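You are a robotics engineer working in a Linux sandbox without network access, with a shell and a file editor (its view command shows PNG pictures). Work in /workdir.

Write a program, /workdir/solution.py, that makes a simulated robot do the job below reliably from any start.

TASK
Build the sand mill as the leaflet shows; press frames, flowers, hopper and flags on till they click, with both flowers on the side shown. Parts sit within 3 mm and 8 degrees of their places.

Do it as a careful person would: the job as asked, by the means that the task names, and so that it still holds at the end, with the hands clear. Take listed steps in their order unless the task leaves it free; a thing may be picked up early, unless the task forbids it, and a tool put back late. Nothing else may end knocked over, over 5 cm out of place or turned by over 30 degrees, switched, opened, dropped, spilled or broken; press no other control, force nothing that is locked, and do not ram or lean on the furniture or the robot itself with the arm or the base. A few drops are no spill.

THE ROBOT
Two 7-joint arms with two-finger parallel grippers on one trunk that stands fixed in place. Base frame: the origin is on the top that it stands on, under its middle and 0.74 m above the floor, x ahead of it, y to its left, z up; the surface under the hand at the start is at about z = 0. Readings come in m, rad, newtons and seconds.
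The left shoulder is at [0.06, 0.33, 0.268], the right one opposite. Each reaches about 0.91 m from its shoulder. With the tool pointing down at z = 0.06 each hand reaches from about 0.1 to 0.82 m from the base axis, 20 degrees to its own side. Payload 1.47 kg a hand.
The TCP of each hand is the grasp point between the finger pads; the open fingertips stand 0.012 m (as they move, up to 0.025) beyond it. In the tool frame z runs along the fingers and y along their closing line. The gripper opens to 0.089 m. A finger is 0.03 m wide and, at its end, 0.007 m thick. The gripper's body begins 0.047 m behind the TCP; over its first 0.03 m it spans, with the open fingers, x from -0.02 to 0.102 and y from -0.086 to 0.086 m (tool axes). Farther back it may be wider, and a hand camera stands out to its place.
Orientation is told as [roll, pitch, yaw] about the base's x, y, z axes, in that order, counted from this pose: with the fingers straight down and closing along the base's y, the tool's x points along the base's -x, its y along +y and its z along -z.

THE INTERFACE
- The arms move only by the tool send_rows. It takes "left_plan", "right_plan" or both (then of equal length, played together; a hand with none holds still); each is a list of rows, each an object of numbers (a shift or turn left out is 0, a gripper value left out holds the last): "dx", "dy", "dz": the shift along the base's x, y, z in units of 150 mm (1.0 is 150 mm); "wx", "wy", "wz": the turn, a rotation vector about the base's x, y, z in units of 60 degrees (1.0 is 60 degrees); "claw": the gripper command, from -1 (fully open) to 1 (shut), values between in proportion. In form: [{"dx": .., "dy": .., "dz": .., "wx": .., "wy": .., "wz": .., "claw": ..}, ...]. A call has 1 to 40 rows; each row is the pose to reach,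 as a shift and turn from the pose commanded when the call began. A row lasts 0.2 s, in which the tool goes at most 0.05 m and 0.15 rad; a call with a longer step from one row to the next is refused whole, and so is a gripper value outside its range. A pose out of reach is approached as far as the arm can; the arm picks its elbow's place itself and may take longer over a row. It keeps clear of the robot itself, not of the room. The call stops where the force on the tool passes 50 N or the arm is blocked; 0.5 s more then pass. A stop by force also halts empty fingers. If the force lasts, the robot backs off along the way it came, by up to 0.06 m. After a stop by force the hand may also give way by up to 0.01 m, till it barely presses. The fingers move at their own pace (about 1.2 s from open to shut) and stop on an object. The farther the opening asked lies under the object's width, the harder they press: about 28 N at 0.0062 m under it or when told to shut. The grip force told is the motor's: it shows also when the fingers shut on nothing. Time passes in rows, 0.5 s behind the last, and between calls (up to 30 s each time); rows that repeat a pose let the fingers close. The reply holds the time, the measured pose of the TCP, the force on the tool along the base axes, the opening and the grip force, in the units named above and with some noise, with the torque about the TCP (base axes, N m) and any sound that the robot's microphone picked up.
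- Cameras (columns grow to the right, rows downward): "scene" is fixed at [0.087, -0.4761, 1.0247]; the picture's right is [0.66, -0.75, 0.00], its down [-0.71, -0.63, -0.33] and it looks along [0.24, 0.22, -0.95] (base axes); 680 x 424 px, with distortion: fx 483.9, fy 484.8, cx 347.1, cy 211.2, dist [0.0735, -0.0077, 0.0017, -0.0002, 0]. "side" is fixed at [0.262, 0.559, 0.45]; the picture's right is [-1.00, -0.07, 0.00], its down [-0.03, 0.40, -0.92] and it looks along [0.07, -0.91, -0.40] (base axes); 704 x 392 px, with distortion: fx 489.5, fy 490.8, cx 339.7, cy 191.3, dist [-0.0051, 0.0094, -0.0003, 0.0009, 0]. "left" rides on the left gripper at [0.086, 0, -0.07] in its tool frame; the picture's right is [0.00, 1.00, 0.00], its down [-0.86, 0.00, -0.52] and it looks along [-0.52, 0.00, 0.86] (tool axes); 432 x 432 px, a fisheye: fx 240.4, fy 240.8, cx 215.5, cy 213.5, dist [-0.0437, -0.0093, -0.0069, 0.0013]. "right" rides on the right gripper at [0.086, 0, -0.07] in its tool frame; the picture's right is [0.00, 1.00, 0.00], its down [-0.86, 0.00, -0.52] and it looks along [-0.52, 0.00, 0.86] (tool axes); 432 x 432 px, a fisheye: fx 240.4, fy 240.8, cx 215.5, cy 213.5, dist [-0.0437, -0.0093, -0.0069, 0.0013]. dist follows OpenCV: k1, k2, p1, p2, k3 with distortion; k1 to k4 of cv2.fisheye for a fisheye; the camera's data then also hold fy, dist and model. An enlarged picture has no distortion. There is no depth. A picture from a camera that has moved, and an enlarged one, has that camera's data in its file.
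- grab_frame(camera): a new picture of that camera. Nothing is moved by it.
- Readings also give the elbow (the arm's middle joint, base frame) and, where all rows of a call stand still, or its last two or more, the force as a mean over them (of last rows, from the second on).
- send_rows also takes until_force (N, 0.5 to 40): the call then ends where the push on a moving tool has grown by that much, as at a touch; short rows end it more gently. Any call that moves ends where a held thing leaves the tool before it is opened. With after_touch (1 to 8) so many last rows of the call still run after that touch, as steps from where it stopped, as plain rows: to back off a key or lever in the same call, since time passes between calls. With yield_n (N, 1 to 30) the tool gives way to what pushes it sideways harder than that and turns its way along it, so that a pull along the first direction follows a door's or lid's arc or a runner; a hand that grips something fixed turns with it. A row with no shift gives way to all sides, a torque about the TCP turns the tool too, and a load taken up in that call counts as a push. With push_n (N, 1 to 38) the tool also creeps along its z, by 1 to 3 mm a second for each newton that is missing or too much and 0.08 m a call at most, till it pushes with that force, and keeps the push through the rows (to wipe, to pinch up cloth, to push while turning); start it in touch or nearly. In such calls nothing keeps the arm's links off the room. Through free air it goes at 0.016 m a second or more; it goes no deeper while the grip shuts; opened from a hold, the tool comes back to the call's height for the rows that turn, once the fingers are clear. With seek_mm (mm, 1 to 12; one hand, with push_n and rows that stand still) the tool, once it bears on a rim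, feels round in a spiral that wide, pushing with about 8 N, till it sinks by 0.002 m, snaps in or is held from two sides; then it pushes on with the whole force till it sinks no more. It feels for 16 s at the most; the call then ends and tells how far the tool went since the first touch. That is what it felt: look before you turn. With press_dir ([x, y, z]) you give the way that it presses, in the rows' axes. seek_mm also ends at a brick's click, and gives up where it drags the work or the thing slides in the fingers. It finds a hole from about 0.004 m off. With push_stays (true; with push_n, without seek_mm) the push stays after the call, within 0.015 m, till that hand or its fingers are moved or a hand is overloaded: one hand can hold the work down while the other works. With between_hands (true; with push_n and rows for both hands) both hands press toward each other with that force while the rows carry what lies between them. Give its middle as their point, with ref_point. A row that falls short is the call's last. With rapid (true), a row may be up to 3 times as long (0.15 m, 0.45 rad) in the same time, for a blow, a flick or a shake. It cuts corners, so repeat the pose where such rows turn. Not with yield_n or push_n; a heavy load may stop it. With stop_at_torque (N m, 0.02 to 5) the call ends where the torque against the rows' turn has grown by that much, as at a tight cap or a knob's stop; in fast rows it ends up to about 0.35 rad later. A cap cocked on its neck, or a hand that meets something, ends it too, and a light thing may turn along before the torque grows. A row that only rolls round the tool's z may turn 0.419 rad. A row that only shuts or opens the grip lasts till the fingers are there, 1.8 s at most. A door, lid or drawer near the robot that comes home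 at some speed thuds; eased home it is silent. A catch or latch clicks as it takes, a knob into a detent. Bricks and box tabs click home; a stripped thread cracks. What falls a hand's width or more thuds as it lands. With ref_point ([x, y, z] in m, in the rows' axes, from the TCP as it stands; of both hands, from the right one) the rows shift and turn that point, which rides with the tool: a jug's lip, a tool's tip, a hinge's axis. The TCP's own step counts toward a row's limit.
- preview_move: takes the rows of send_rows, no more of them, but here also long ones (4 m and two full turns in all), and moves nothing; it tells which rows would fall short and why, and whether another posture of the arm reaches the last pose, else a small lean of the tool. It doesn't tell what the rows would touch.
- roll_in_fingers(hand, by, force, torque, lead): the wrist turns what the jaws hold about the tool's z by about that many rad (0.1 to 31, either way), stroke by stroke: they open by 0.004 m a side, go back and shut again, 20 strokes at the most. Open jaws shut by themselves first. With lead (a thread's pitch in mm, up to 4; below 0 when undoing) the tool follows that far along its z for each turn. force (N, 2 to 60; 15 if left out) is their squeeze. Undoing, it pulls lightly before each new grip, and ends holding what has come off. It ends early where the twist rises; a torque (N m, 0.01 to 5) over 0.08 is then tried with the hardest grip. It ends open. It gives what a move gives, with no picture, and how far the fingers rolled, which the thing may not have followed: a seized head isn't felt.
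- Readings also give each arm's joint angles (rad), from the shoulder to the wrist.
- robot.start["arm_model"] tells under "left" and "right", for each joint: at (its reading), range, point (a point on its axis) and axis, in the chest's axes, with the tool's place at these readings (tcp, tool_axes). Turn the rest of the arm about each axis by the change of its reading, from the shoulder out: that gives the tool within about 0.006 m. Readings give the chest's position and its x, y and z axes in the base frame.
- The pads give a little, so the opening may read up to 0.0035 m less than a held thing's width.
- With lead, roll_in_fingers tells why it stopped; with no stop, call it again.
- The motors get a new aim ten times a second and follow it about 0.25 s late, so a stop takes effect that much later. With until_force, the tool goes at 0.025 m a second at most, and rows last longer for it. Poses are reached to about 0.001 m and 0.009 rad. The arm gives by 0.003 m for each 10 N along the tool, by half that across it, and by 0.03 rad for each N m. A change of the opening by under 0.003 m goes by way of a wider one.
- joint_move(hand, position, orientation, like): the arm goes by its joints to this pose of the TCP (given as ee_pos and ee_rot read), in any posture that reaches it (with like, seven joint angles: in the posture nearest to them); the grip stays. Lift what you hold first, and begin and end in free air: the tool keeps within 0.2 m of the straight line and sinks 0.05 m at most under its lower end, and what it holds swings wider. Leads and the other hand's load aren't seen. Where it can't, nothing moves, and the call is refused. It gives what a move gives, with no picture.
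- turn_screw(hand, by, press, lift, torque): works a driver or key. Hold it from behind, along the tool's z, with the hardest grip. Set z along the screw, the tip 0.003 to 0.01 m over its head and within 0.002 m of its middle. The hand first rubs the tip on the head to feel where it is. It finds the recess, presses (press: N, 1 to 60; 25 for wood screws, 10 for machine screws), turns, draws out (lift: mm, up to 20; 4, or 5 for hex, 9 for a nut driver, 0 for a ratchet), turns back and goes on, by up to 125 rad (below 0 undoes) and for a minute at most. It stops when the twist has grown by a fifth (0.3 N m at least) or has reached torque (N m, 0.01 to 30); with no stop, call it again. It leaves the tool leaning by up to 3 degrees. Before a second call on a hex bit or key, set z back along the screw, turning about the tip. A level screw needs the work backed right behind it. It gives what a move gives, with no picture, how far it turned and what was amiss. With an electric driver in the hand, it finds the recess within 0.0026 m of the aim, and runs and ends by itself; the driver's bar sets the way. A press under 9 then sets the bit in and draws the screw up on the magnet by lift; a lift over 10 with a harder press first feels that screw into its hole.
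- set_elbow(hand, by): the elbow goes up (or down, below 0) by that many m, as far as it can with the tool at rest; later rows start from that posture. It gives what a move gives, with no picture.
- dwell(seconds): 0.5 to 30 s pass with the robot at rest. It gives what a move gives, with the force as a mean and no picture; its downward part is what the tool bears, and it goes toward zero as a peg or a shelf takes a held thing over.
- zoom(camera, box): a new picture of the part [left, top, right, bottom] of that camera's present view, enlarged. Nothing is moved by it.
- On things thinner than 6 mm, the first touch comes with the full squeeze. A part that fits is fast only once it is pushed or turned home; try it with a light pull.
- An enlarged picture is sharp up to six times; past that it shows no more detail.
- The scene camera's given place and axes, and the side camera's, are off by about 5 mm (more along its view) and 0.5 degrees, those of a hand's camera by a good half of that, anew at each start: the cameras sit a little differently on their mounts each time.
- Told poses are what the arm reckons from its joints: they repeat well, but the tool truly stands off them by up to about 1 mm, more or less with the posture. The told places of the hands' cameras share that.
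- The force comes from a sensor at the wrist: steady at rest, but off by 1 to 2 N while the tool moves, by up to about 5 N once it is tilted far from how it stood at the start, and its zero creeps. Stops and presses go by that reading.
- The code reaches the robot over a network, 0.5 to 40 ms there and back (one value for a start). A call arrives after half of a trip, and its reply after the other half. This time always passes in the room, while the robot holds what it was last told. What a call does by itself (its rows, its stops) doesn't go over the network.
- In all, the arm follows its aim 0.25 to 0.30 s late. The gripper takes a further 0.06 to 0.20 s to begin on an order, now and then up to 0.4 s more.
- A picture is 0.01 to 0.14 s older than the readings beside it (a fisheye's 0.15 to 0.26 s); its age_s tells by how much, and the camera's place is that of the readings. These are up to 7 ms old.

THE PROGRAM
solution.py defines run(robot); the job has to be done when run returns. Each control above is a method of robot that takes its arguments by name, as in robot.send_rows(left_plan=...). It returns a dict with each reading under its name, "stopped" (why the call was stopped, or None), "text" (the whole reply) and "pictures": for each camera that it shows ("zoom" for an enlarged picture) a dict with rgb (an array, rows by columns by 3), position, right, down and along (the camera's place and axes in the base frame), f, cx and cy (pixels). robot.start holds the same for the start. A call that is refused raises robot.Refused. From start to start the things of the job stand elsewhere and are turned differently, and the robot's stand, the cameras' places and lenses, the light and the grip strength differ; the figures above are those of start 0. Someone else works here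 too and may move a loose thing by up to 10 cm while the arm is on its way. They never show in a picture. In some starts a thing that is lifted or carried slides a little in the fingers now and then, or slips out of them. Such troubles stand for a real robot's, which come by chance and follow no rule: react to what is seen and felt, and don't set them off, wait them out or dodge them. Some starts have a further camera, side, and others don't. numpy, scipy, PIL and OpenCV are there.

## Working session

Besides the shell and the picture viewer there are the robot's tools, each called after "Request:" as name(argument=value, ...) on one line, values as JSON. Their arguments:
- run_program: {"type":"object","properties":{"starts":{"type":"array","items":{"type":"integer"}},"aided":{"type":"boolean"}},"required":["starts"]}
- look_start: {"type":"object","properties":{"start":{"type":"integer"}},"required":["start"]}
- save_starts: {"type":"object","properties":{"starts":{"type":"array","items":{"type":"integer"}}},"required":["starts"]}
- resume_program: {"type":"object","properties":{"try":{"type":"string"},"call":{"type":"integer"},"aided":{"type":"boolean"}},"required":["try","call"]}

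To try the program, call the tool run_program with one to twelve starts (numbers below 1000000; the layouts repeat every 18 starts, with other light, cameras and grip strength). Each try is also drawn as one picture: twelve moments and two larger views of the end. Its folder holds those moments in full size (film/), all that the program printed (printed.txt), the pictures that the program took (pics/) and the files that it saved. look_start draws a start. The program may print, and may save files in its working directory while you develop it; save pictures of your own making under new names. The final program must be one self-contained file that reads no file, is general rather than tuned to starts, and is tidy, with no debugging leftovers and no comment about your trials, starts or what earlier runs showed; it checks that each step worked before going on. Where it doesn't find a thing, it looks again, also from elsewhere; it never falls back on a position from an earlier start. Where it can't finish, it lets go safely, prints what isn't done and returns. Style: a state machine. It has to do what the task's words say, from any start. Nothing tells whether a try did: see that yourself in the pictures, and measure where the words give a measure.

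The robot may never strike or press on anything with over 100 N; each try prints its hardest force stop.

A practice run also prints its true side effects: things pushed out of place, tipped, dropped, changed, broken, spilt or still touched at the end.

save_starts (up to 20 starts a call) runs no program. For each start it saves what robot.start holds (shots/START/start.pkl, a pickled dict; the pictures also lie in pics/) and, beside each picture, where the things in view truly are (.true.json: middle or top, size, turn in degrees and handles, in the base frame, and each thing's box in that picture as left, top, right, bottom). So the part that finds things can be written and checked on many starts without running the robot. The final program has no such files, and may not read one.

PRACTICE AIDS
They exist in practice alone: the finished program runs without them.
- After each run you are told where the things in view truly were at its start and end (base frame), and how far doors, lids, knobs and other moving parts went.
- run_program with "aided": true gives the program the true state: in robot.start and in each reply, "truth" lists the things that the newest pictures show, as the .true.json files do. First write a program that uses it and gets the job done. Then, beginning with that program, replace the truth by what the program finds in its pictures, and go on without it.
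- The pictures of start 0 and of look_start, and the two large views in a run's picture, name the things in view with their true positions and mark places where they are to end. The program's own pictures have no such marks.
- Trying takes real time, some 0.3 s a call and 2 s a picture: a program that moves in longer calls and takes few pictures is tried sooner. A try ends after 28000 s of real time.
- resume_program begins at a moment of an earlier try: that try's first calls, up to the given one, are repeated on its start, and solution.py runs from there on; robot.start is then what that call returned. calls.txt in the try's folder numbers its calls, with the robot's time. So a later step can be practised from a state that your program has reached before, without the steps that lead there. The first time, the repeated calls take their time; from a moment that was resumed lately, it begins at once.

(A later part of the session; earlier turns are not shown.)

```bash
cd /workdir && cat src/m_job.py
```

```text
# ---------------------------------------------------------------------------
# The job
# ---------------------------------------------------------------------------

MOST_TROUBLES = 24
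# A joint that comes open is heard, not seen. So these kinds are pressed in turn till all have clicked again:
# the floor and the roof for the frames under them, the others for themselves.
MENDING = [FLOOR, ROOF, FLOOR, HOPPER, ROOF, FLOOR, SHORT_FRAME, FLOOR, FLAG, ROOF, FLOOR, FLOWER, ROOF, FLOOR]


class State(Enum):
    SURVEY = auto()
    PLAN = auto()
    PICK_UP = auto()
    HAND_OVER = auto()
    PUT_DOWN = auto()
    INSERT = auto()
    INSPECT = auto()
    PRESS_HOME = auto()
    RESEAT = auto()
    RECOVER = auto()
    FINISH = auto()


class Job:
    """The state machine. Each state's method does its step, checks it and returns the next state."""

    def __init__(self, robot):
        self.rig = Rig(robot)
        self.hands = self.rig.hands
        self.world = World([hand.first_view for hand in self.hands] + [View(robot.start["pictures"]["scene"], Camera())])
        self.eyes = Eyes(self.rig, self.world)
        self.errand = None
        self.suspects = [seat for kind in MENDING for seat in self.world.seats if seat.kind is kind]
        self.straightened = []
        self.troubles = 0

    def run(self, state):
        while state:
            try:
                state = getattr(self, state.name.lower())()
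            except Trouble as trouble:
                print(f"{state.name}: {trouble}")
                self.troubles += 1
                self.eyes.stale |= isinstance(trouble, Lost)
                state = State.RECOVER if self.troubles < MOST_TROUBLES else State.FINISH

    # Steps that the states share

    def open_joints(self):
        return max(0, sum(seat.filled and seat.clicks for seat in self.world.seats) - self.rig.clicks)

    def with_load(self):
        """The next state while a hand holds the errand's part."""
        if self.errand.failures > 2:
            self.errand.seat = None
        if self.errand.seat is None or self.errand.part.kind is BASE:
            return State.PUT_DOWN
        return State.HAND_OVER if self.errand.handed_over else State.INSERT

    def enter(self, hand, poses):
        """Go to the first of the poses, to work along the others."""
        path = reach(self.world, hand, poses)
        hand.exit = poses[0]
        return path

    def leave(self, hand, step=10 * MM):
        hand.glide(hand.exit, step)
        hand.exit = None

    def close_on(self, hand, part, grasp):
        """Feel in to the grasp and shut the fingers on the part."""
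        tool = part.pose @ grasp.tool
        hand.glide(backed(tool, 40 * MM))
        if hand.feel(tool, 4, 3 * MM) > 3 * MM:
            raise Trouble(f"the fingers met something on their way to the {part.kind.name}")
        hand.grip(0)
        if not grasp.closed_at(hand.width):
            hand.grip(grasp.opening)
            raise Trouble(f"the fingers did not close on the {part.kind.name}")
        hand.load, hand.hold = part, grasp.slew @ inv(hand.pose) @ part.pose

    def let_go(self, hand, opening, back=BACK):
        hand.grip(opening)
        hand.load, hand.exit = None, backed(hand.pose, back)
        hand.lift_off(opening)
        self.leave(hand)

    def back_up(self, hand, seat):
        """Set a hand's shut fingertips where they hold the mill against the push on a seat."""
        tool = Planner(self.world, self.hands, None).backing(hand, seat)
        hand.grip(0)
        self.enter(hand, [backed(tool), tool])
        hand.glide(backed(tool, 30 * MM))
        tool = self.eyes.inspect(hand, seat.bearers[0])[1] @ inv(self.world.site) @ tool
        hand.glide(backed(tool, 6 * MM), 5 * MM)
        hand.glide(tool, 0.7 * MM)
        return hand

    def push(self, ways, most, done, still=None):
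        """Push with each hand its way, without drifting and ever harder, till it is done. One hand may just hold still."""
        self.rig.call("dwell", seconds=0.5)
        pushes = [Push(hand, way) for hand, way in ways.items()]
        active = [push for push in pushes if push.hand is not still]
        for _ in range(18):
            force = min(push.force for push in active)
            if done() or force > 0.85 * most or max(push.depth for push in active) > 7 * MM:
                break
            load = min(1.35 * force + 1.2, most - 1)
            for push in active:
                push.advance()
            self.rig.step({push.hand: push.aim(load) for push in pushes})

    def press(self, hand, seat, backer):
        """Press the held part into its seat till it clicks."""
        way, snaps = -self.world.way_out(seat), self.rig.snaps
        ways = {hand: way, backer: -way} if seat.kind is FLOWER else {hand: way}
        self.push(ways, 16 if seat.kind is TALL_FRAME else 5, lambda: self.rig.snaps > snaps, backer)
        if seat.kind is FLOWER:
            self.rig.step({h: h.pose for h in ways})

    # The states

    def survey(self):
        self.eyes.survey()
        world = self.world
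        if any(hand.load for hand in self.hands):
            return self.with_load()
        if not world.mill:
            base = next(part for part in world.loose if part.kind is BASE)
            world.site = choose_site(world, self.hands, base)
            if world.site is base.pose:
                world.loose.remove(base)
                world.seats[0].filled = True
        return State.PLAN

    def plan(self):
        if self.world.open_seats:
            self.errand = next_errand(self.world, self.hands)
            return State.PICK_UP
        if self.open_joints() and self.suspects:
            return State.RESEAT if self.suspects[0].clicks else State.PRESS_HOME
        return State.FINISH

    def pick_up(self):
        part, hand, grasp = self.errand.part, self.errand.hand, self.errand.grasp
        planner = Planner(self.world, self.hands, part, room=0.3)
        tool, lift = part.pose @ grasp.tool, planner.lift()
        hand.grip(grasp.opening)
        self.enter(hand, [backed(tool), tool, moved(tool, lift)])
        planned = part.pose
        self.eyes.locate(hand, part)
        part.pose = part.kind.nearest_twin(part.pose, planned)
        grasp = min(grasp.twins(part), key=lambda twin: norm(gap(tool, part.pose @ twin.tool)[1]))
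        if part.kind.miss(part.pose, planned)[1] > 25 * DEG or not planner.fits(part.pose @ grasp.tool, grasp, lift):
            raise Trouble(f"seen from close by, the {part.kind.name} needs another grasp")
        self.close_on(hand, part, grasp)
        self.world.loose.remove(part)
        hand.exit = moved(hand.aim, lift)
        hand.glide(moved(hand.aim, 25 * MM * EZ), 5 * MM)
        self.leave(hand, 20 * MM)
        return self.with_load()

    def hand_over(self):
        part, giver, taker = self.errand.part, self.errand.hand, self.errand.hand.other
        planner = Planner(self.world, self.hands, part)
        given = replace(self.errand.grasp, tool=inv(giver.hold))
        meeting = planner.meeting(giver, given, planner.takings(taker, self.errand.seat))
        if not meeting:
            raise Trouble(f"the hands cannot meet with the {part.kind.name}")
        grasp, part.pose = meeting
        giving, taking = part.pose @ given.tool, part.pose @ grasp.tool
        taker.grip(grasp.opening)
        reach(self.world, giver, [giving, backed(giving, 1.5 * BACK)])
        self.enter(taker, [backed(taking, 1.5 * BACK)])
        taker.glide(backed(taking, 45 * MM))
        part.pose = self.eyes.offered(taker)
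        if norm(gap(taking, part.pose @ grasp.tool)[1]) > 15 * DEG:
            raise Trouble(f"the {part.kind.name} has turned in the fingers")
        self.close_on(taker, part, grasp)
        self.errand = replace(self.errand, hand=taker, grasp=grasp, handed_over=False)
        taker.exit = None
        self.let_go(giver, given.opening, 1.5 * BACK)
        return State.INSERT

    def put_down(self):
        part, hand, seat = self.errand.part, self.errand.hand, self.errand.seat
        grasp = replace(self.errand.grasp, tool=inv(hand.hold))
        part.pose = hand.pose @ hand.hold
        goal = self.world.site if seat else Planner(self.world, self.hands, part).spot(hand, grasp)
        if goal is None:
            raise Trouble(f"there is no place to put the {part.kind.name} down")
        tool = goal @ grasp.tool
        self.enter(hand, [moved(tool, HOVER * EZ), tool, backed(tool)])
        hand.feel(moved(tool, -1 * MM * EZ), 3, 2 * MM)
        part.pose = laid_down(part.kind, hand.pose @ hand.hold)
        part.asides += 1
        self.world.loose.append(part)
        self.let_go(hand, grasp.opening)
        self.eyes.locate(hand, part)
        if seat:
            self.world.loose.remove(part)
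            self.world.site, seat.filled = part.pose, True
        return State.PLAN

    def insert(self):
        world, hand, seat = self.world, self.errand.hand, self.errand.seat
        grasp = replace(self.errand.grasp, tool=inv(hand.hold))
        goal = Planner(world, self.hands, hand.load, room=0.5).placing(hand, self.errand.grasp, seat)[1]
        if goal is None:
            raise Trouble(f"the {hand.name} hand cannot get the {seat.kind.name} to its seat")
        site, way = world.site, world.way_out(seat)
        seat.local = inv(site) @ goal

        def tool(out):
            return moved(site @ seat.local, way * out) @ inv(hand.hold)

        path = self.enter(hand, [tool(seat.free + HOVER), tool(0), backed(tool(0))])
        pieces = [(seat.kind, moved(goal, way * seat.free))] + [world.seated(bearer).piece for bearer in seat.bearers[-2:]]
        self.eyes.watch(hand.other, pieces, hand.balls(path))
        for out in (15 * MM, 4 * MM):
            hand.glide(tool(seat.free + out), 5 * MM)
            site = self.eyes.sight(hand, seat, site)
        backer = self.back_up(hand.other, seat) if seat.backed else None
        hand.glide(tool(seat.free + 2 * MM), 1 * MM)
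        hand.exit, snaps = tool(seat.free + HOVER), self.rig.snaps
        left = hand.feel(tool(seat.drop or 2 * MM))
        if left > (4 if self.rig.snaps > snaps else 1.5) * MM:
            raise Trouble(f"the {seat.kind.name} caught on its way in")
        if seat.clicks:
            self.press(hand, seat, backer)
        seat.filled = True
        self.let_go(hand, grasp.opening)
        if backer:
            self.leave(backer)
        if seat.clicks and self.rig.snaps == snaps:
            self.suspects.insert(0, seat)
            return State.RESEAT
        return State.INSPECT

    def inspect(self):
        seat = self.errand.seat
        part, site = self.eyes.inspect(self.errand.hand, seat)
        off, angle = seat.kind.miss(part.pose, site @ seat.local)
        if seat.bearers[0].kind is BASE:
            self.world.site = laid_down(BASE, site)
        if off < 2.8 * MM and angle < 7 * DEG:
            return State.PLAN
        if not seat.clicks or off > 5 * MM:
            self.world.loose.append(part)
            seat.filled = False
        elif seat not in self.straightened:
            self.straightened.append(seat)
            self.suspects.insert(0, seat)
            return State.RESEAT
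        raise Trouble(f"the {seat.kind.name} sits {off / MM:.1f} mm and {angle / DEG:.0f} degrees off")

    def press_home(self):
        """Press on both ends of a plate at once, so that the frames under it click again."""
        seat, tools = self.suspects.pop(0), {}
        for hand in self.hands:
            tool = moved(plate_end(self.world.site, seat, hand.arm.mirror), 4 * MM * EZ)
            hand.grip(STRADDLE)
            self.enter(hand, [backed(tool), tool])
            hand.glide(backed(tool, 30 * MM))
            tools[hand] = self.eyes.inspect(hand, seat)[0].pose @ inv(self.world.seated(seat).pose) @ tool
        for hand, tool in tools.items():
            hand.glide(tool, 4 * MM)
        for _ in range(8 if seat.kind is FLOOR else 1):
            heard = self.rig.snaps + self.rig.pops
            self.rig.step({hand: moved(tool, -2 * MM * EZ) for hand, tool in tools.items()})
            self.push(dict.fromkeys(tools, -EZ), 18 if seat.kind is FLOOR else 6, lambda: not self.open_joints())
            self.rig.step({hand: moved(hand.pose, 3 * MM * EZ) for hand in tools}, relax=True)
            if not self.open_joints() or self.rig.snaps + self.rig.pops == heard:
                break
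        for hand in self.hands:
            self.leave(hand)
        return State.PLAN

    def reseat(self):
        """Draw a part a little way out of its seat, turn it straight and press it in again."""
        self.errand = reseating_errand(self.world, self.hands, self.suspects.pop(0))
        if not self.errand:
            return State.PLAN
        hand, grasp, seat = self.errand.hand, self.errand.grasp, self.errand.seat
        tool = self.errand.part.pose @ grasp.tool
        hand.grip(grasp.opening)
        self.enter(hand, [backed(tool), tool])
        hand.glide(backed(tool, 40 * MM))
        part, site = self.eyes.inspect(hand, seat)
        self.close_on(hand, part, grasp)
        twist = EZ * gap(part.pose, seat.kind.nearest_twin(site @ seat.local, part.pose))[1]
        try:
            backer = self.back_up(hand.other, seat) if seat.backed else None
            hand.glide(moved(hand.aim, 2.5 * MM * self.world.way_out(seat), twist), 1 * MM)
            self.press(hand, seat, backer)
        finally:
            self.let_go(hand, grasp.opening)
        if backer:
            self.leave(backer)
        return State.INSPECT

    def recover(self):
        """Get the hands out, then try again, put the load down or look the table over."""
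        for hand in self.hands:
            if hand.load and not self.errand.grasp.closed_at(hand.width):
                hand.load, self.eyes.stale = None, True
                hand.grip(self.errand.grasp.opening)
            if hand.exit is not None:
                hand.exit, way_out = None, hand.exit
                hand.glide(way_out, 10 * MM)
        if self.errand:
            self.errand.part.setbacks += (self.errand,)
        if not any(hand.load for hand in self.hands):
            return State.SURVEY if self.eyes.stale else State.PLAN
        self.errand.failures += 1
        if self.errand.failures % 2 == 0 and self.eyes.stale:
            return State.SURVEY
        return self.with_load()

    def finish(self):
        """Lay down what is still held, take the hands clear and tell what is left undone."""
        for hand in self.hands:
            with contextlib.suppress(Trouble):
                if hand.exit is not None:
                    self.leave(hand)
                if hand.load:
                    self.errand.seat = None
                    self.put_down()
            with contextlib.suppress(Trouble):
                if hand.load:
                    hand.feel(moved(hand.aim, -hand.aim[2, 3] * EZ), step=5 * MM)
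                    self.let_go(hand, hand.width + 10 * MM)
                if self.world.site is not None:
                    visit(self.world, hand, perches(self.world, hand))
        for seat in self.world.open_seats:
            print(f"Not done: the {seat.kind.name} is not in its place")
        if self.open_joints():
            print(f"Not done: {self.open_joints()} of the joints did not click")
        return None


def run(robot):
    Job(robot).run(State.SURVEY)
```

```bash
cd /workdir && cat src/f_hand.py x/dev.py x/ld.py x/mk.py x/sub.py
```

```text
# ---------------------------------------------------------------------------
# Driving the robot
# ---------------------------------------------------------------------------

OUT_OF_REACH = "out of reach"


class Trouble(Exception):
    """A step did not go as planned."""


class Lost(Trouble):
    """Something is not where it was thought to be."""


class Refusal(Trouble):
    """The robot would not do as it was told."""


class Hand:
    """One arm with its gripper and camera."""

    def __init__(self, rig, name):
        self.rig, self.name = rig, name
        start = rig.robot.start
        self.arm = Arm(start["arm_model"][name], pose(start["chest position"], np.array(start["chest axes"]).T))
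        self.camera = Camera()
        self.first_view, self.first_pose = View(start["pictures"][name], self.camera), self.pose
        self.mount = inv(self.pose) @ self.first_view.told
        self.aim = self.pose
        self.exit = None                         # while it is in among things, the pose by which it gets out
        self.load, self.hold = None, np.eye(4)   # the part in the fingers, and its pose in the tool frame

    def reading(self, what):
        return np.array(self.rig.readings[f"{self.name}_{what}"], float)

    @property
    def other(self):
        return self.rig.hands[self is self.rig.hands[0]]

    @property
    def pose(self):
        return pose(self.reading("ee_pos"), Rotation.from_euler("xyz", self.reading("ee_rot")).as_matrix()) @ TOOL_DOWN

    @property
    def posture(self):
        return self.reading("joint angles")

    @property
    def width(self):
        return float(np.clip(self.reading("width"), 0, WIDE_OPEN))

    @property
    def force(self):
        return self.reading("wrist_force")

    def tool_balls(self, width):
        """Balls that hold the gripper at that opening and its load, in the tool frame."""
        balls = box_balls(gripper_boxes(width), 36 * MM)
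        if self.load:
            skin = apply(self.hold, self.load.kind.skin)
            balls = np.r_[balls, [(*point, 10 * MM) for point in skin[spread(skin, 20 * MM)]]]
        return balls

    def balls(self, postures=None):
        """Balls that hold arm, gripper and load in all those postures, or as they are now."""
        postures = self.posture if postures is None else postures
        tool = balls_at(self.arm.tool_at(postures), self.tool_balls(self.width))
        return np.concatenate([self.arm.balls(postures), tool], -2).reshape(-1, 4)

    def looking(self, target, azimuth, elevation, distance):
        """The tool's pose that lets the camera look at the target. The azimuth counts toward the hand's own side."""
        axes = (turn(EZ * azimuth * DEG * -self.arm.mirror) @ turn(EY * elevation * DEG))[:3, [1, 2, 0]]
        return pose(target - axes[:, 2] * distance, axes) @ inv(self.mount)

    def view_from(self, tool):
        """What the camera's geometry would be with the tool at that pose."""
        view = self.first_view.copy()
        view.told = tool @ self.mount
        return view

    def rows(self, poses, width=None):
        """The poses as an argument of send_rows."""
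        plan = []
        for T in poses:
            by, vector = gap(self.aim, T)
            plan.append(dict(zip(("dx", "dy", "dz", "wx", "wy", "wz"), np.r_[by / 0.15, vector / (60 * DEG)].tolist())))
            if width is not None:
                plan[-1]["claw"] = float(np.clip(1 - 2 * width / WIDE_OPEN, -1, 1))
        return {f"{self.name}_plan": plan}

    def lift_off(self, width):
        """End a push: let the strain go where the tool stands, and back away along the fingers."""
        poses = [self.pose, self.pose @ shift(z=-4 * MM), self.pose @ shift(z=-10 * MM)]
        self.aim = self.pose if self.rig.call("send_rows", **self.rows(poses, width))["stopped"] else poses[-1]

    def glide(self, goal, step=15 * MM, width=None, **options):
        """Go straight to the goal. Tells whether a touch that the options wait for ended it."""
        for _ in range(6):
            poses = line(self.aim, goal, step, 0.1)
            stopped = self.rig.call("send_rows", **self.rows(poses[:40], width), **options)["stopped"]
            if not stopped:
                self.aim = poses[:40][-1]
                if len(poses) <= 40:
                    return False
            elif "as much as was asked" in stopped:
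                way = unit(gap(self.aim, goal)[0])
                self.aim = moved(self.aim, way * (gap(self.aim, self.pose)[0] @ way))
                return True
            else:
                self.aim = self.pose
                if self.load or "left the tool" not in stopped:
                    break
        raise (Refusal if stopped == OUT_OF_REACH else Lost)(f"the {self.name} hand was stopped: {stopped}")

    def feel(self, goal, force=3, step=1 * MM):
        """Go gently toward the goal till the tool touches something. Tells how much of the way is left."""
        self.glide(goal, step, until_force=force)
        return norm(gap(self.aim, goal)[0])

    def grip(self, width):
        self.rig.call("send_rows", **self.rows([self.aim] * 2, width))

    def jump(self, posture, goal):
        """Go by the joints to the goal, in about that posture."""
        angles = Rotation.from_matrix((goal @ TOOL_DOWN)[:3, :3]).as_euler("xyz")
        reply = self.rig.call("joint_move", hand=self.name, position=goal[:3, 3].tolist(),
                              orientation=angles.tolist(), like=np.asarray(posture).tolist())
        self.aim = self.pose if reply["stopped"] else goal
        if reply["stopped"]:
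            raise Lost(f"the {self.name} arm was stopped: {reply['stopped']}")


class Push:
    """A hand's push in one direction, from where it is aimed at the start."""

    def __init__(self, hand, way):
        self.hand, self.way = hand, way
        self.start, self.onward = hand.aim, 0.0
        self.free_force, self.free_moment = hand.force, hand.reading("moment")

    @property
    def force(self):
        return max(0.0, (self.free_force - self.hand.force) @ self.way)

    @property
    def depth(self):
        return gap(self.start, self.hand.pose)[0] @ self.way

    def advance(self):
        """Aim a little farther. Empty fingers also roll, till both bear alike."""
        hand = self.hand
        self.onward = max(self.depth, self.onward if self.force < 0.6 else -math.inf) + 0.4 * MM
        if not hand.load:
            axis = unit(np.cross(hand.pose[:3, 1], self.way))
            roll = 0.03 * (hand.reading("moment") - self.free_moment) @ axis
            self.start = turn(axis * roll, apply(self.start, (-15 * MM, 0, tip_reach(hand.width)))) @ self.start

    def aim(self, load):
        """The aim at which the yielding arm keeps to its line while its fingertips push with that load."""
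        hand, T = self.hand, moved(self.start, self.way * self.onward)
        return moved(T, *hand.arm.give(hand.posture, self.way * load, T[:3, 2] * tip_reach(hand.width)))


class Rig:
    """The robot: its newest readings, its hands and its cameras."""

    def __init__(self, robot):
        self.robot = robot
        self.readings = dict(robot.start)
        self.snaps = self.pops = 0   # how often joints were heard to click, and to come open again
        self.at_rest = True
        self.hands = [Hand(self, "left"), Hand(self, "right")]

    @property
    def clicks(self):
        return self.snaps - self.pops

    def call(self, control, **arguments):
        try:
            reply = getattr(self.robot, control)(**arguments)
        except self.robot.Refused as refusal:
            raise Refusal(f"{control} was refused: {refusal}") from None
        self.readings.update(reply)
        heard = " ".join(re.findall("heard:.*", reply["text"]))
        self.snaps += heard.count("snap") + heard.count("click")
        self.pops += heard.count("pop")
        self.at_rest = control in ("dwell", "zoom", "grab_frame")
        if OUT_OF_REACH in reply["text"] and not reply["stopped"]:
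            return {**reply, "stopped": OUT_OF_REACH}
        return reply

    def step(self, aims, relax=False):
        """Take some hands at once to aims close by, and let the forces settle. They may first let their strain go."""
        plans = {}
        for hand, aim in aims.items():
            plans.update(hand.rows([hand.pose if relax else aim, aim, aim]))
        stopped = self.call("send_rows", **plans)["stopped"]
        for hand, aim in aims.items():
            hand.aim = hand.pose if stopped else aim

    def view(self, picture, hand):
        own, other = (apply(h.pose, box_triangles(gripper_boxes(h.width)[:end], 1 * MM))
                      for h, end in ((hand, -2), (hand.other, None)))
        balls = [h.arm.balls(h.posture) for h in self.hands]
        return View(picture, hand.camera, np.r_[own, other], np.concatenate(balls + [TRUNK_BALLS]))

    def picture(self, control, hand, **arguments):
        if not self.at_rest:
            self.call("dwell", seconds=0.5)
        pictures = self.call(control, camera=hand.name, **arguments)["pictures"]
        return self.view(next(iter(pictures.values())), hand)

    def wide_view(self, hand):
        view = self.picture("grab_frame", hand)
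        view.balance()
        return view

    def close_view(self, hand, points, margin=8 * MM):
        """An enlarged view of the points from a hand's camera, or None if it does not look their way."""
        lens = hand.view_from(hand.pose)
        rays = apply(inv(lens.pose), points)
        rays = rays[(unit(rays)[:, 2] > math.cos(50 * DEG)) & (unit(rays)[:, 1] < 0.5)]
        if len(rays) < 0.4 * len(points):
            return None
        slopes = rays[:, :2] / rays[:, 2:]
        middle, half = (slopes.min(0) + slopes.max(0)) / 2, np.ptp(slopes, axis=0).max() / 2 + margin / rays[:, 2].mean()
        ends = lens.project(apply(lens.pose, [(*(middle + (0, side * half)), 1) for side in (-1, 1)]), rim=np.inf)
        box = np.clip([ends[:, 0].mean() - 12, ends[0, 1], ends[:, 0].mean() + 12, ends[1, 1] + 1], 0, lens.size[0])
        return self.picture("zoom", hand, box=box.astype(int).tolist())


# ---- dev harness: logging, picture dumps, resume support
import builtins, pickle, time as _time, os, traceback, base64, zlib, warnings
warnings.filterwarnings('ignore',message='Gimbal');np.set_printoptions(suppress=True,precision=2,linewidth=200)
_f=open('out.txt','w')
def log(*a): builtins.print(*a,file=_f,flush=True)
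def print(*a): log('!!',*a);builtins.print(*a)
def P3(T): return '(%s | %s)'%(' '.join('%.1f'%v for v in T[:3,3]/MM),' '.join('%.1f'%v for v in Rotation.from_matrix(T[:3,:3]).as_euler('xyz',degrees=True)))
def D3(A,B):
    d=gap(A,B);return '[%s | %s]'%(' '.join('%.1f'%v for v in d[0]/MM),' '.join('%.1f'%v for v in d[1]/DEG))
CAP=[1300,900];_call=Rig.call;_N=[0];_last=[_time.process_time()];JOB=[None]
def _logged(self,control,**k):
    CAP[0]-=1
    if CAP[0]<0 or _time.process_time()>CAP[1]: raise RuntimeError('CAP')
    cpu=_time.process_time()-_last[0]
    try: r=_call(self,control,**k)
    except Trouble as e:
        log('   REFUSED',control,e);raise
    _N[0]+=1;_last[0]=_time.process_time()
    s=f"   #{_N[0]} t={self.readings['clock']} cpu {cpu:.1f} {control} {k.get('camera','')}"+' '.join(f'{a}={b}' for a,b in k.items() if a in('until_force','push_n','seek_mm','yield_n','push_stays'))
    for H in self.hands:
        h=H.name
        if k.get('hand')==h or h+'_plan' in k:
            s+=f" {h} {P3(H.pose@TOOL_DOWN)} F{r[h+'_wrist_force']} w{r[h+'_width']*1000:.1f}/{r[h+'_finger_force']:.0f}"
            if control=='joint_move': s+=" q["+' '.join('%.2f'%a for a in H.posture)+f"] dq {np.abs(H.posture-k['like']).max():.2f}"+(f" LIKE {np.array(k['like'])}" if r['stopped'] else '')
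    ex=[l for l in r['text'].split('\n') if l and not l.startswith(('left_','right_','chest','clock','left joints','right joints','truth','head pan'))] if control not in('zoom','grab_frame') else re.findall('heard.*',r['text'])
    if control not in('dwell','zoom') or ex: log(s,*ex)
    return r
Rig.call=_logged
_K=[0];_views=[None]
def dump(bodies,others):
    _K[0]+=1;ims=[];cover=triangles_of([p for b in bodies for p in b.pieces]+list(others))
    for v in _views[0][:4]:
        im=v.rgb.copy()
        for b in bodies:
            for u in v.project(Matches(v,b,cover,.001).points): cv2.circle(im,tuple(np.round(u*16).astype(int).tolist()),6,(255,0,255) if b.pieces[0][0].colour not in('pink','purple','red') else (0,255,0),-1,cv2.LINE_AA,4)
        ims.append(cv2.resize(im,(432,432)))
    if ims: cv2.imwrite(f'fit{_K[0]:03d}.jpg',np.concatenate(ims+[0*ims[0]]*(2-len(ims)),1)[...,::-1])
    return cover
_measure=Eyes.measure
def keep(bodies,views,others):
    nn=lambda L:[(k.name,T) for k,T in L]
    pickle.dump(([(nn(b.pieces),b.sigma,b.frame) for b in bodies],[dict(vars(v),camera=vars(v.camera),smooth=None,_labels=None) for v in views],nn(others)),open(f'm{_K[0]+1:03d}.pkl','wb'))
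def measure(self,bodies,views,others):
    before=[b.pose for b in bodies]
    if bodies[0].pieces[0][0] is FLAG: keep(bodies,views,others)
    try: _measure(self,bodies,views,others)
    except Lost:
        if bodies[0].pieces[0][0] is not FLAG: keep(bodies,views,others)
        raise
    finally:
        cover=dump(bodies,others)
        for b,T in zip(bodies,before): log(f'  fit{_K[0]}',b.pieces[0][0].name,'s %.2f c %.2f n %d v%d'%(b.score,colour_share(b.pieces,views,cover),b.points,len(views)),P3(b.pose),'moved',D3(T,b.pose))
Eyes.measure=measure
def _wrap(cls,name,after):
    f=getattr(cls,name)
    def g(self,*a,**k):
        r=f(self,*a,**k);after(self,r,*a);return r
    setattr(cls,name,g)
_wrap(Eyes,'calibrate',lambda s,r,*a:[log('  CAM',h.name,P3(h.camera.error)) for h in s.rig.hands])
_wrap(Eyes,'sight',lambda s,r,h,*a:log('  HOLD',P3(h.hold)))
_wrap(Eyes,'inspect',lambda s,r,h,seat:log('  CHECK',seat.kind.name,'%.1f mm %.1f deg'%tuple(np.array(seat.kind.miss(r[0].pose,r[1]@seat.local))/(MM,DEG)),P3(inv(r[1])@r[0].pose)))
def _found(s,r,kind):
    log('  FIND',kind.name,r and P3(r.pose),DEBUG);DEBUG.clear()
_wrap(Finder,'find',_found)
_SV=[]
def _keep(s,r,pic,hand):
    if not JOB[0].world.fixtures: _SV.append((hand.name,pic,r.triangles.astype(np.float32),r.balls));pickle.dump(_SV,open('sv.pkl','wb'))
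_wrap(Rig,'view',_keep)
_KINDS={k.name:k for k in KIT+[RACK,STAND,LEAFLET]};SNAP={}
def snapshot(J,state):
    W=J.world;pp=lambda L:[(p.kind.name,p.pose) for p in L];e=J.errand
    SNAP['static']=dict(low=W.low,high=W.high,clutter=W.clutter.astype(np.float16),fixtures=pp(W.fixtures))
    SNAP.setdefault(_N[0],dict(state=state,site=W.site,filled=[s.filled for s in W.seats],locals=[s.local for s in W.seats],loose=pp(W.loose),clicks=J.rig.clicks,surveys=J.eyes.surveys,
      readings={k:v for k,v in J.rig.readings.items() if k.startswith(('left_','right_'))},
      hands=[(h.camera.error,h.camera.gains,h.aim,h.hold,bool(h.load)) for h in J.hands],
      errand=e and (pp([e.part])[0],W.loose.index(e.part) if e.part in W.loose else None,J.hands.index(e.hand),vars(e.grasp),e.seat and W.seats.index(e.seat),e.handed_over)))
    pickle.dump(SNAP,open('snap.pkl','wb'))
def restore(J,S,s):
    W=J.world;pp=lambda L:[Part(_KINDS[n],T) for n,T in L]
    W.low,W.high,W.clutter,W.fixtures,W.ground=S['low'],S['high'],S['clutter'].astype(float),pp(S['fixtures']),0.
    W.site,W.loose,J.rig.snaps,J.eyes.surveys=s['site'],pp(s['loose']),s['clicks'],s['surveys']
    J.eyes.stale=False
    if s['locals'][11][2,3]<.1:
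        o=[*range(11),13,11,12,14,15,16];s=dict(s,locals=[s['locals'][i] for i in o],filled=[s['filled'][i] for i in o])
    for a,b in zip(W.seats,s.get('locals',[])): a.local=b
    for a,b in zip(W.seats,s['filled']): a.filled=b
    e=s['errand']
    if e: J.errand=Errand(pp([e[0]])[0] if e[1] is None else W.loose[e[1]],J.hands[e[2]],Grasp(**{'slew':np.eye(4),**e[3]}),None if e[4] is None else W.seats[e[4]],e[5])
    for h,(h.camera.error,h.camera.gains,h.aim,h.hold,l) in zip(J.hands,s['hands']): h.load=J.errand.part if l else None
    return State[s['state']]
HOOK=[lambda J,state:None]
def _state(st):
    f=getattr(Job,st.name.lower())
    def g(self):
        e=self.errand
        log('==',_N[0],st.name,'clicks',self.rig.clicks,*([e.part.kind.name,e.hand.name,'seat',e.seat and self.world.seats.index(e.seat),'HO'*e.handed_over,P3(e.part.pose),'lean %d'%(lean(e.part.pose@e.grasp.tool)/DEG),'cost %.1f'%e.cost] if st is State.PICK_UP else []))
        snapshot(self,st.name)
        if HOOK[0](self,st): return None
        return f(self)
    setattr(Job,st.name.lower(),g)
for _s in State: _state(_s)
RESUME=None;MOST_TROUBLES=7
def run(robot):
    try:
        first=State.SURVEY
        if RESUME:
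            S,s,_N[0]=pickle.loads(zlib.decompress(base64.b64decode(RESUME)))
            st=dict(robot.start);st.update(robot.dwell(seconds=0.5));st['pictures']={h:robot.grab_frame(camera=h)['pictures'][h] for h in('left','right')};st['pictures']['scene']=st['pictures']['left'];robot.start=st;_N[0]+=3
        J=JOB[0]=Job(robot)
        if RESUME: first=restore(J,S,s)
        J.run(first)
    except Exception: log(traceback.format_exc());builtins.print('EXC',traceback.format_exc()[-300:])
# load(run, call) -> Job restored from a snapshot
exec(open('/workdir/x/lib.py').read());exec(open('/workdir/x/why.py').read())
_d=open('/workdir/x/dev.py').read();exec(_d[_d.index('_KINDS={'):_d.index('HOOK=[')])
def load(run,call=None,state='PLAN'):
    d=sorted(glob.glob(f'/workdir/runs/{run}'))[-1];S=pickle.load(open(d+'/snap.pkl','rb'))
    if call is None: call=[k for k,v in S.items() if k!='static' and v['state']==state][-1]
    class Rb: start=start(int(d.split('start')[1])%18)
    J=Job(Rb);restore(J,S['static'],S[call]);J.rig.readings.update(S[call]['readings']);return J
def whypick(J,part,n=6):
    P=Planner(J.world,J.hands,part);lift=P.lift();print(part.kind.name,P3(part.pose),'lift',lift[2]);k=0
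    for g in GRASPS[part.kind]:
        for t in g.twins(part):
            T=part.pose@t.tool
            if lean(T)<65*DEG and k<n:
                f=P.fits(T,t,lift);print(' ',P3(T@TOOL_DOWN),'seats',g.seats,'fits',f)
                if f:
                    k+=1
                    for h in J.hands: print('  ',h.name);explain(P.spaces[h],[backed(T),T,moved(T,lift)])
    return P
def bestpick(J,part,n=4):
    P=Planner(J.world,J.hands,part);lift=P.lift();out=[];nf=0
    for g in GRASPS[part.kind]:
        for t in g.twins(part):
            T=part.pose@t.tool
            if lean(T)<65*DEG and P.fits(T,t,lift):
                nf+=1
                if nf<400:
                  for h in J.hands:
                    S=P.spaces[h];S.tool=h.tool_balls(t.opening);poses=[backed(T),T,moved(T,lift)]
                    for q in S.arm.postures(poses[0]):
                        if S.spare(q[None],True)[0]>-.03:
                            p=S.arm.follow(q,[X for A,B in zip(poses,poses[1:]) for X in line(A,B,.03,.2)])
                            if p is not None: out.append((S.spare(p,True).min(),h.name,P3(T@TOOL_DOWN),p[0].round(2).tolist(),{k:v for k,v in why(S,p,True).items() if v[0]<3}))
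    print(part.kind.name,P3(part.pose),'fitting',nf)
    for hn in('left','right'):
        for o in sorted([o for o in out if o[1]==hn],key=lambda o:-o[0])[:n]: print('  ',*o[1:])
def replay(run,call):
    "Job at a snapshot with a fake robot that returns the stored pictures"
    J=load(run,call);d=sorted(glob.glob(f'/workdir/runs/{run}'))[-1]
    calls=[int(l.split()[0]) for l in open(d+'/calls.txt') if 'zoom' in l or 'grab' in l]
    pics=sorted((f for f in glob.glob(d+'/pics/*.png')),key=lambda f:int(f.split('/')[-1].split('_')[0]))
    it=iter([p for c,p in zip(calls[::-1],pics[::-1]) if c>call][::-1])
    def pic(**k):
        f=next(it);p=json.load(open(f[:-3]+'json'));p['rgb']=cv2.imread(f)[...,::-1].copy();return dict(text='',pictures={'zoom':p})
    class R:
        Refused=KeyError;zoom=grab_frame=staticmethod(pic);dwell=staticmethod(lambda **k:dict(text=''))
    J.rig.robot=R;return J
def states(run,name): return [k for k,v in pickle.load(open(glob.glob(f'/workdir/runs/{run}')[-1]+'/snap.pkl','rb')).items() if k!='static' and v['state']==name]
def meas(run,n):
    B,V,O=pickle.load(open(glob.glob(f'/workdir/runs/{run}')[-1]+f'/m{n:03d}.pkl','rb'));kk=lambda L:[(_KINDS[k],T) for k,T in L];views=[]
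    for d in V:
        v=View.__new__(View);vars(v).update(d);v.camera=Camera();vars(v.camera).update(d['camera']);v.smooth=cv2.GaussianBlur(np.sqrt(v.rgb.astype(np.float32)*255),(0,0),.8);views.append(v)
    return [Body(kk(p),s,f) for p,s,f in B],views,kk(O)
# python3 x/mk.py [extra] [run call]
import sys,glob,pickle,zlib,base64,ast
s=''.join(open(f).read() for f in sorted(glob.glob('src/*.py'))).replace('    unknowns = [*bodies','    _views[0] = list(views.values())\n    unknowns = [*bodies')+open('x/dev.py').read()
a=sys.argv[1:]
if a and not a[0][0].isdigit(): s+=open(f'x/{a.pop(0)}.py').read()
if a:
    d=glob.glob(f'runs/{a[0]}*');assert len(d)==1,d
    S=pickle.load(open(d[0]+'/snap.pkl','rb'));s+=f"\nRESUME={base64.b64encode(zlib.compress(pickle.dumps((S['static'],S[int(a[1])],int(a[1])))))!r}\n"
ast.parse(s);open('solution.py','w').write(s)
def sub(f,a,b):
    import glob
    f=glob.glob(f'/workdir/src/{f}_*.py')[0] if len(f)==1 else f
    s=open(f).read();assert s.count(a)==1,(f,s.count(a),a);open(f,'w').write(s.replace(a,b,1))

def between(f,a,b,new):
    import glob
    f=glob.glob(f'/workdir/src/{f}_*.py')[0];s=open(f).read();i=s.index(a);j=s.index(b,i+1) if b else len(s);open(f,'w').write(s[:i]+new+s[j:])
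```

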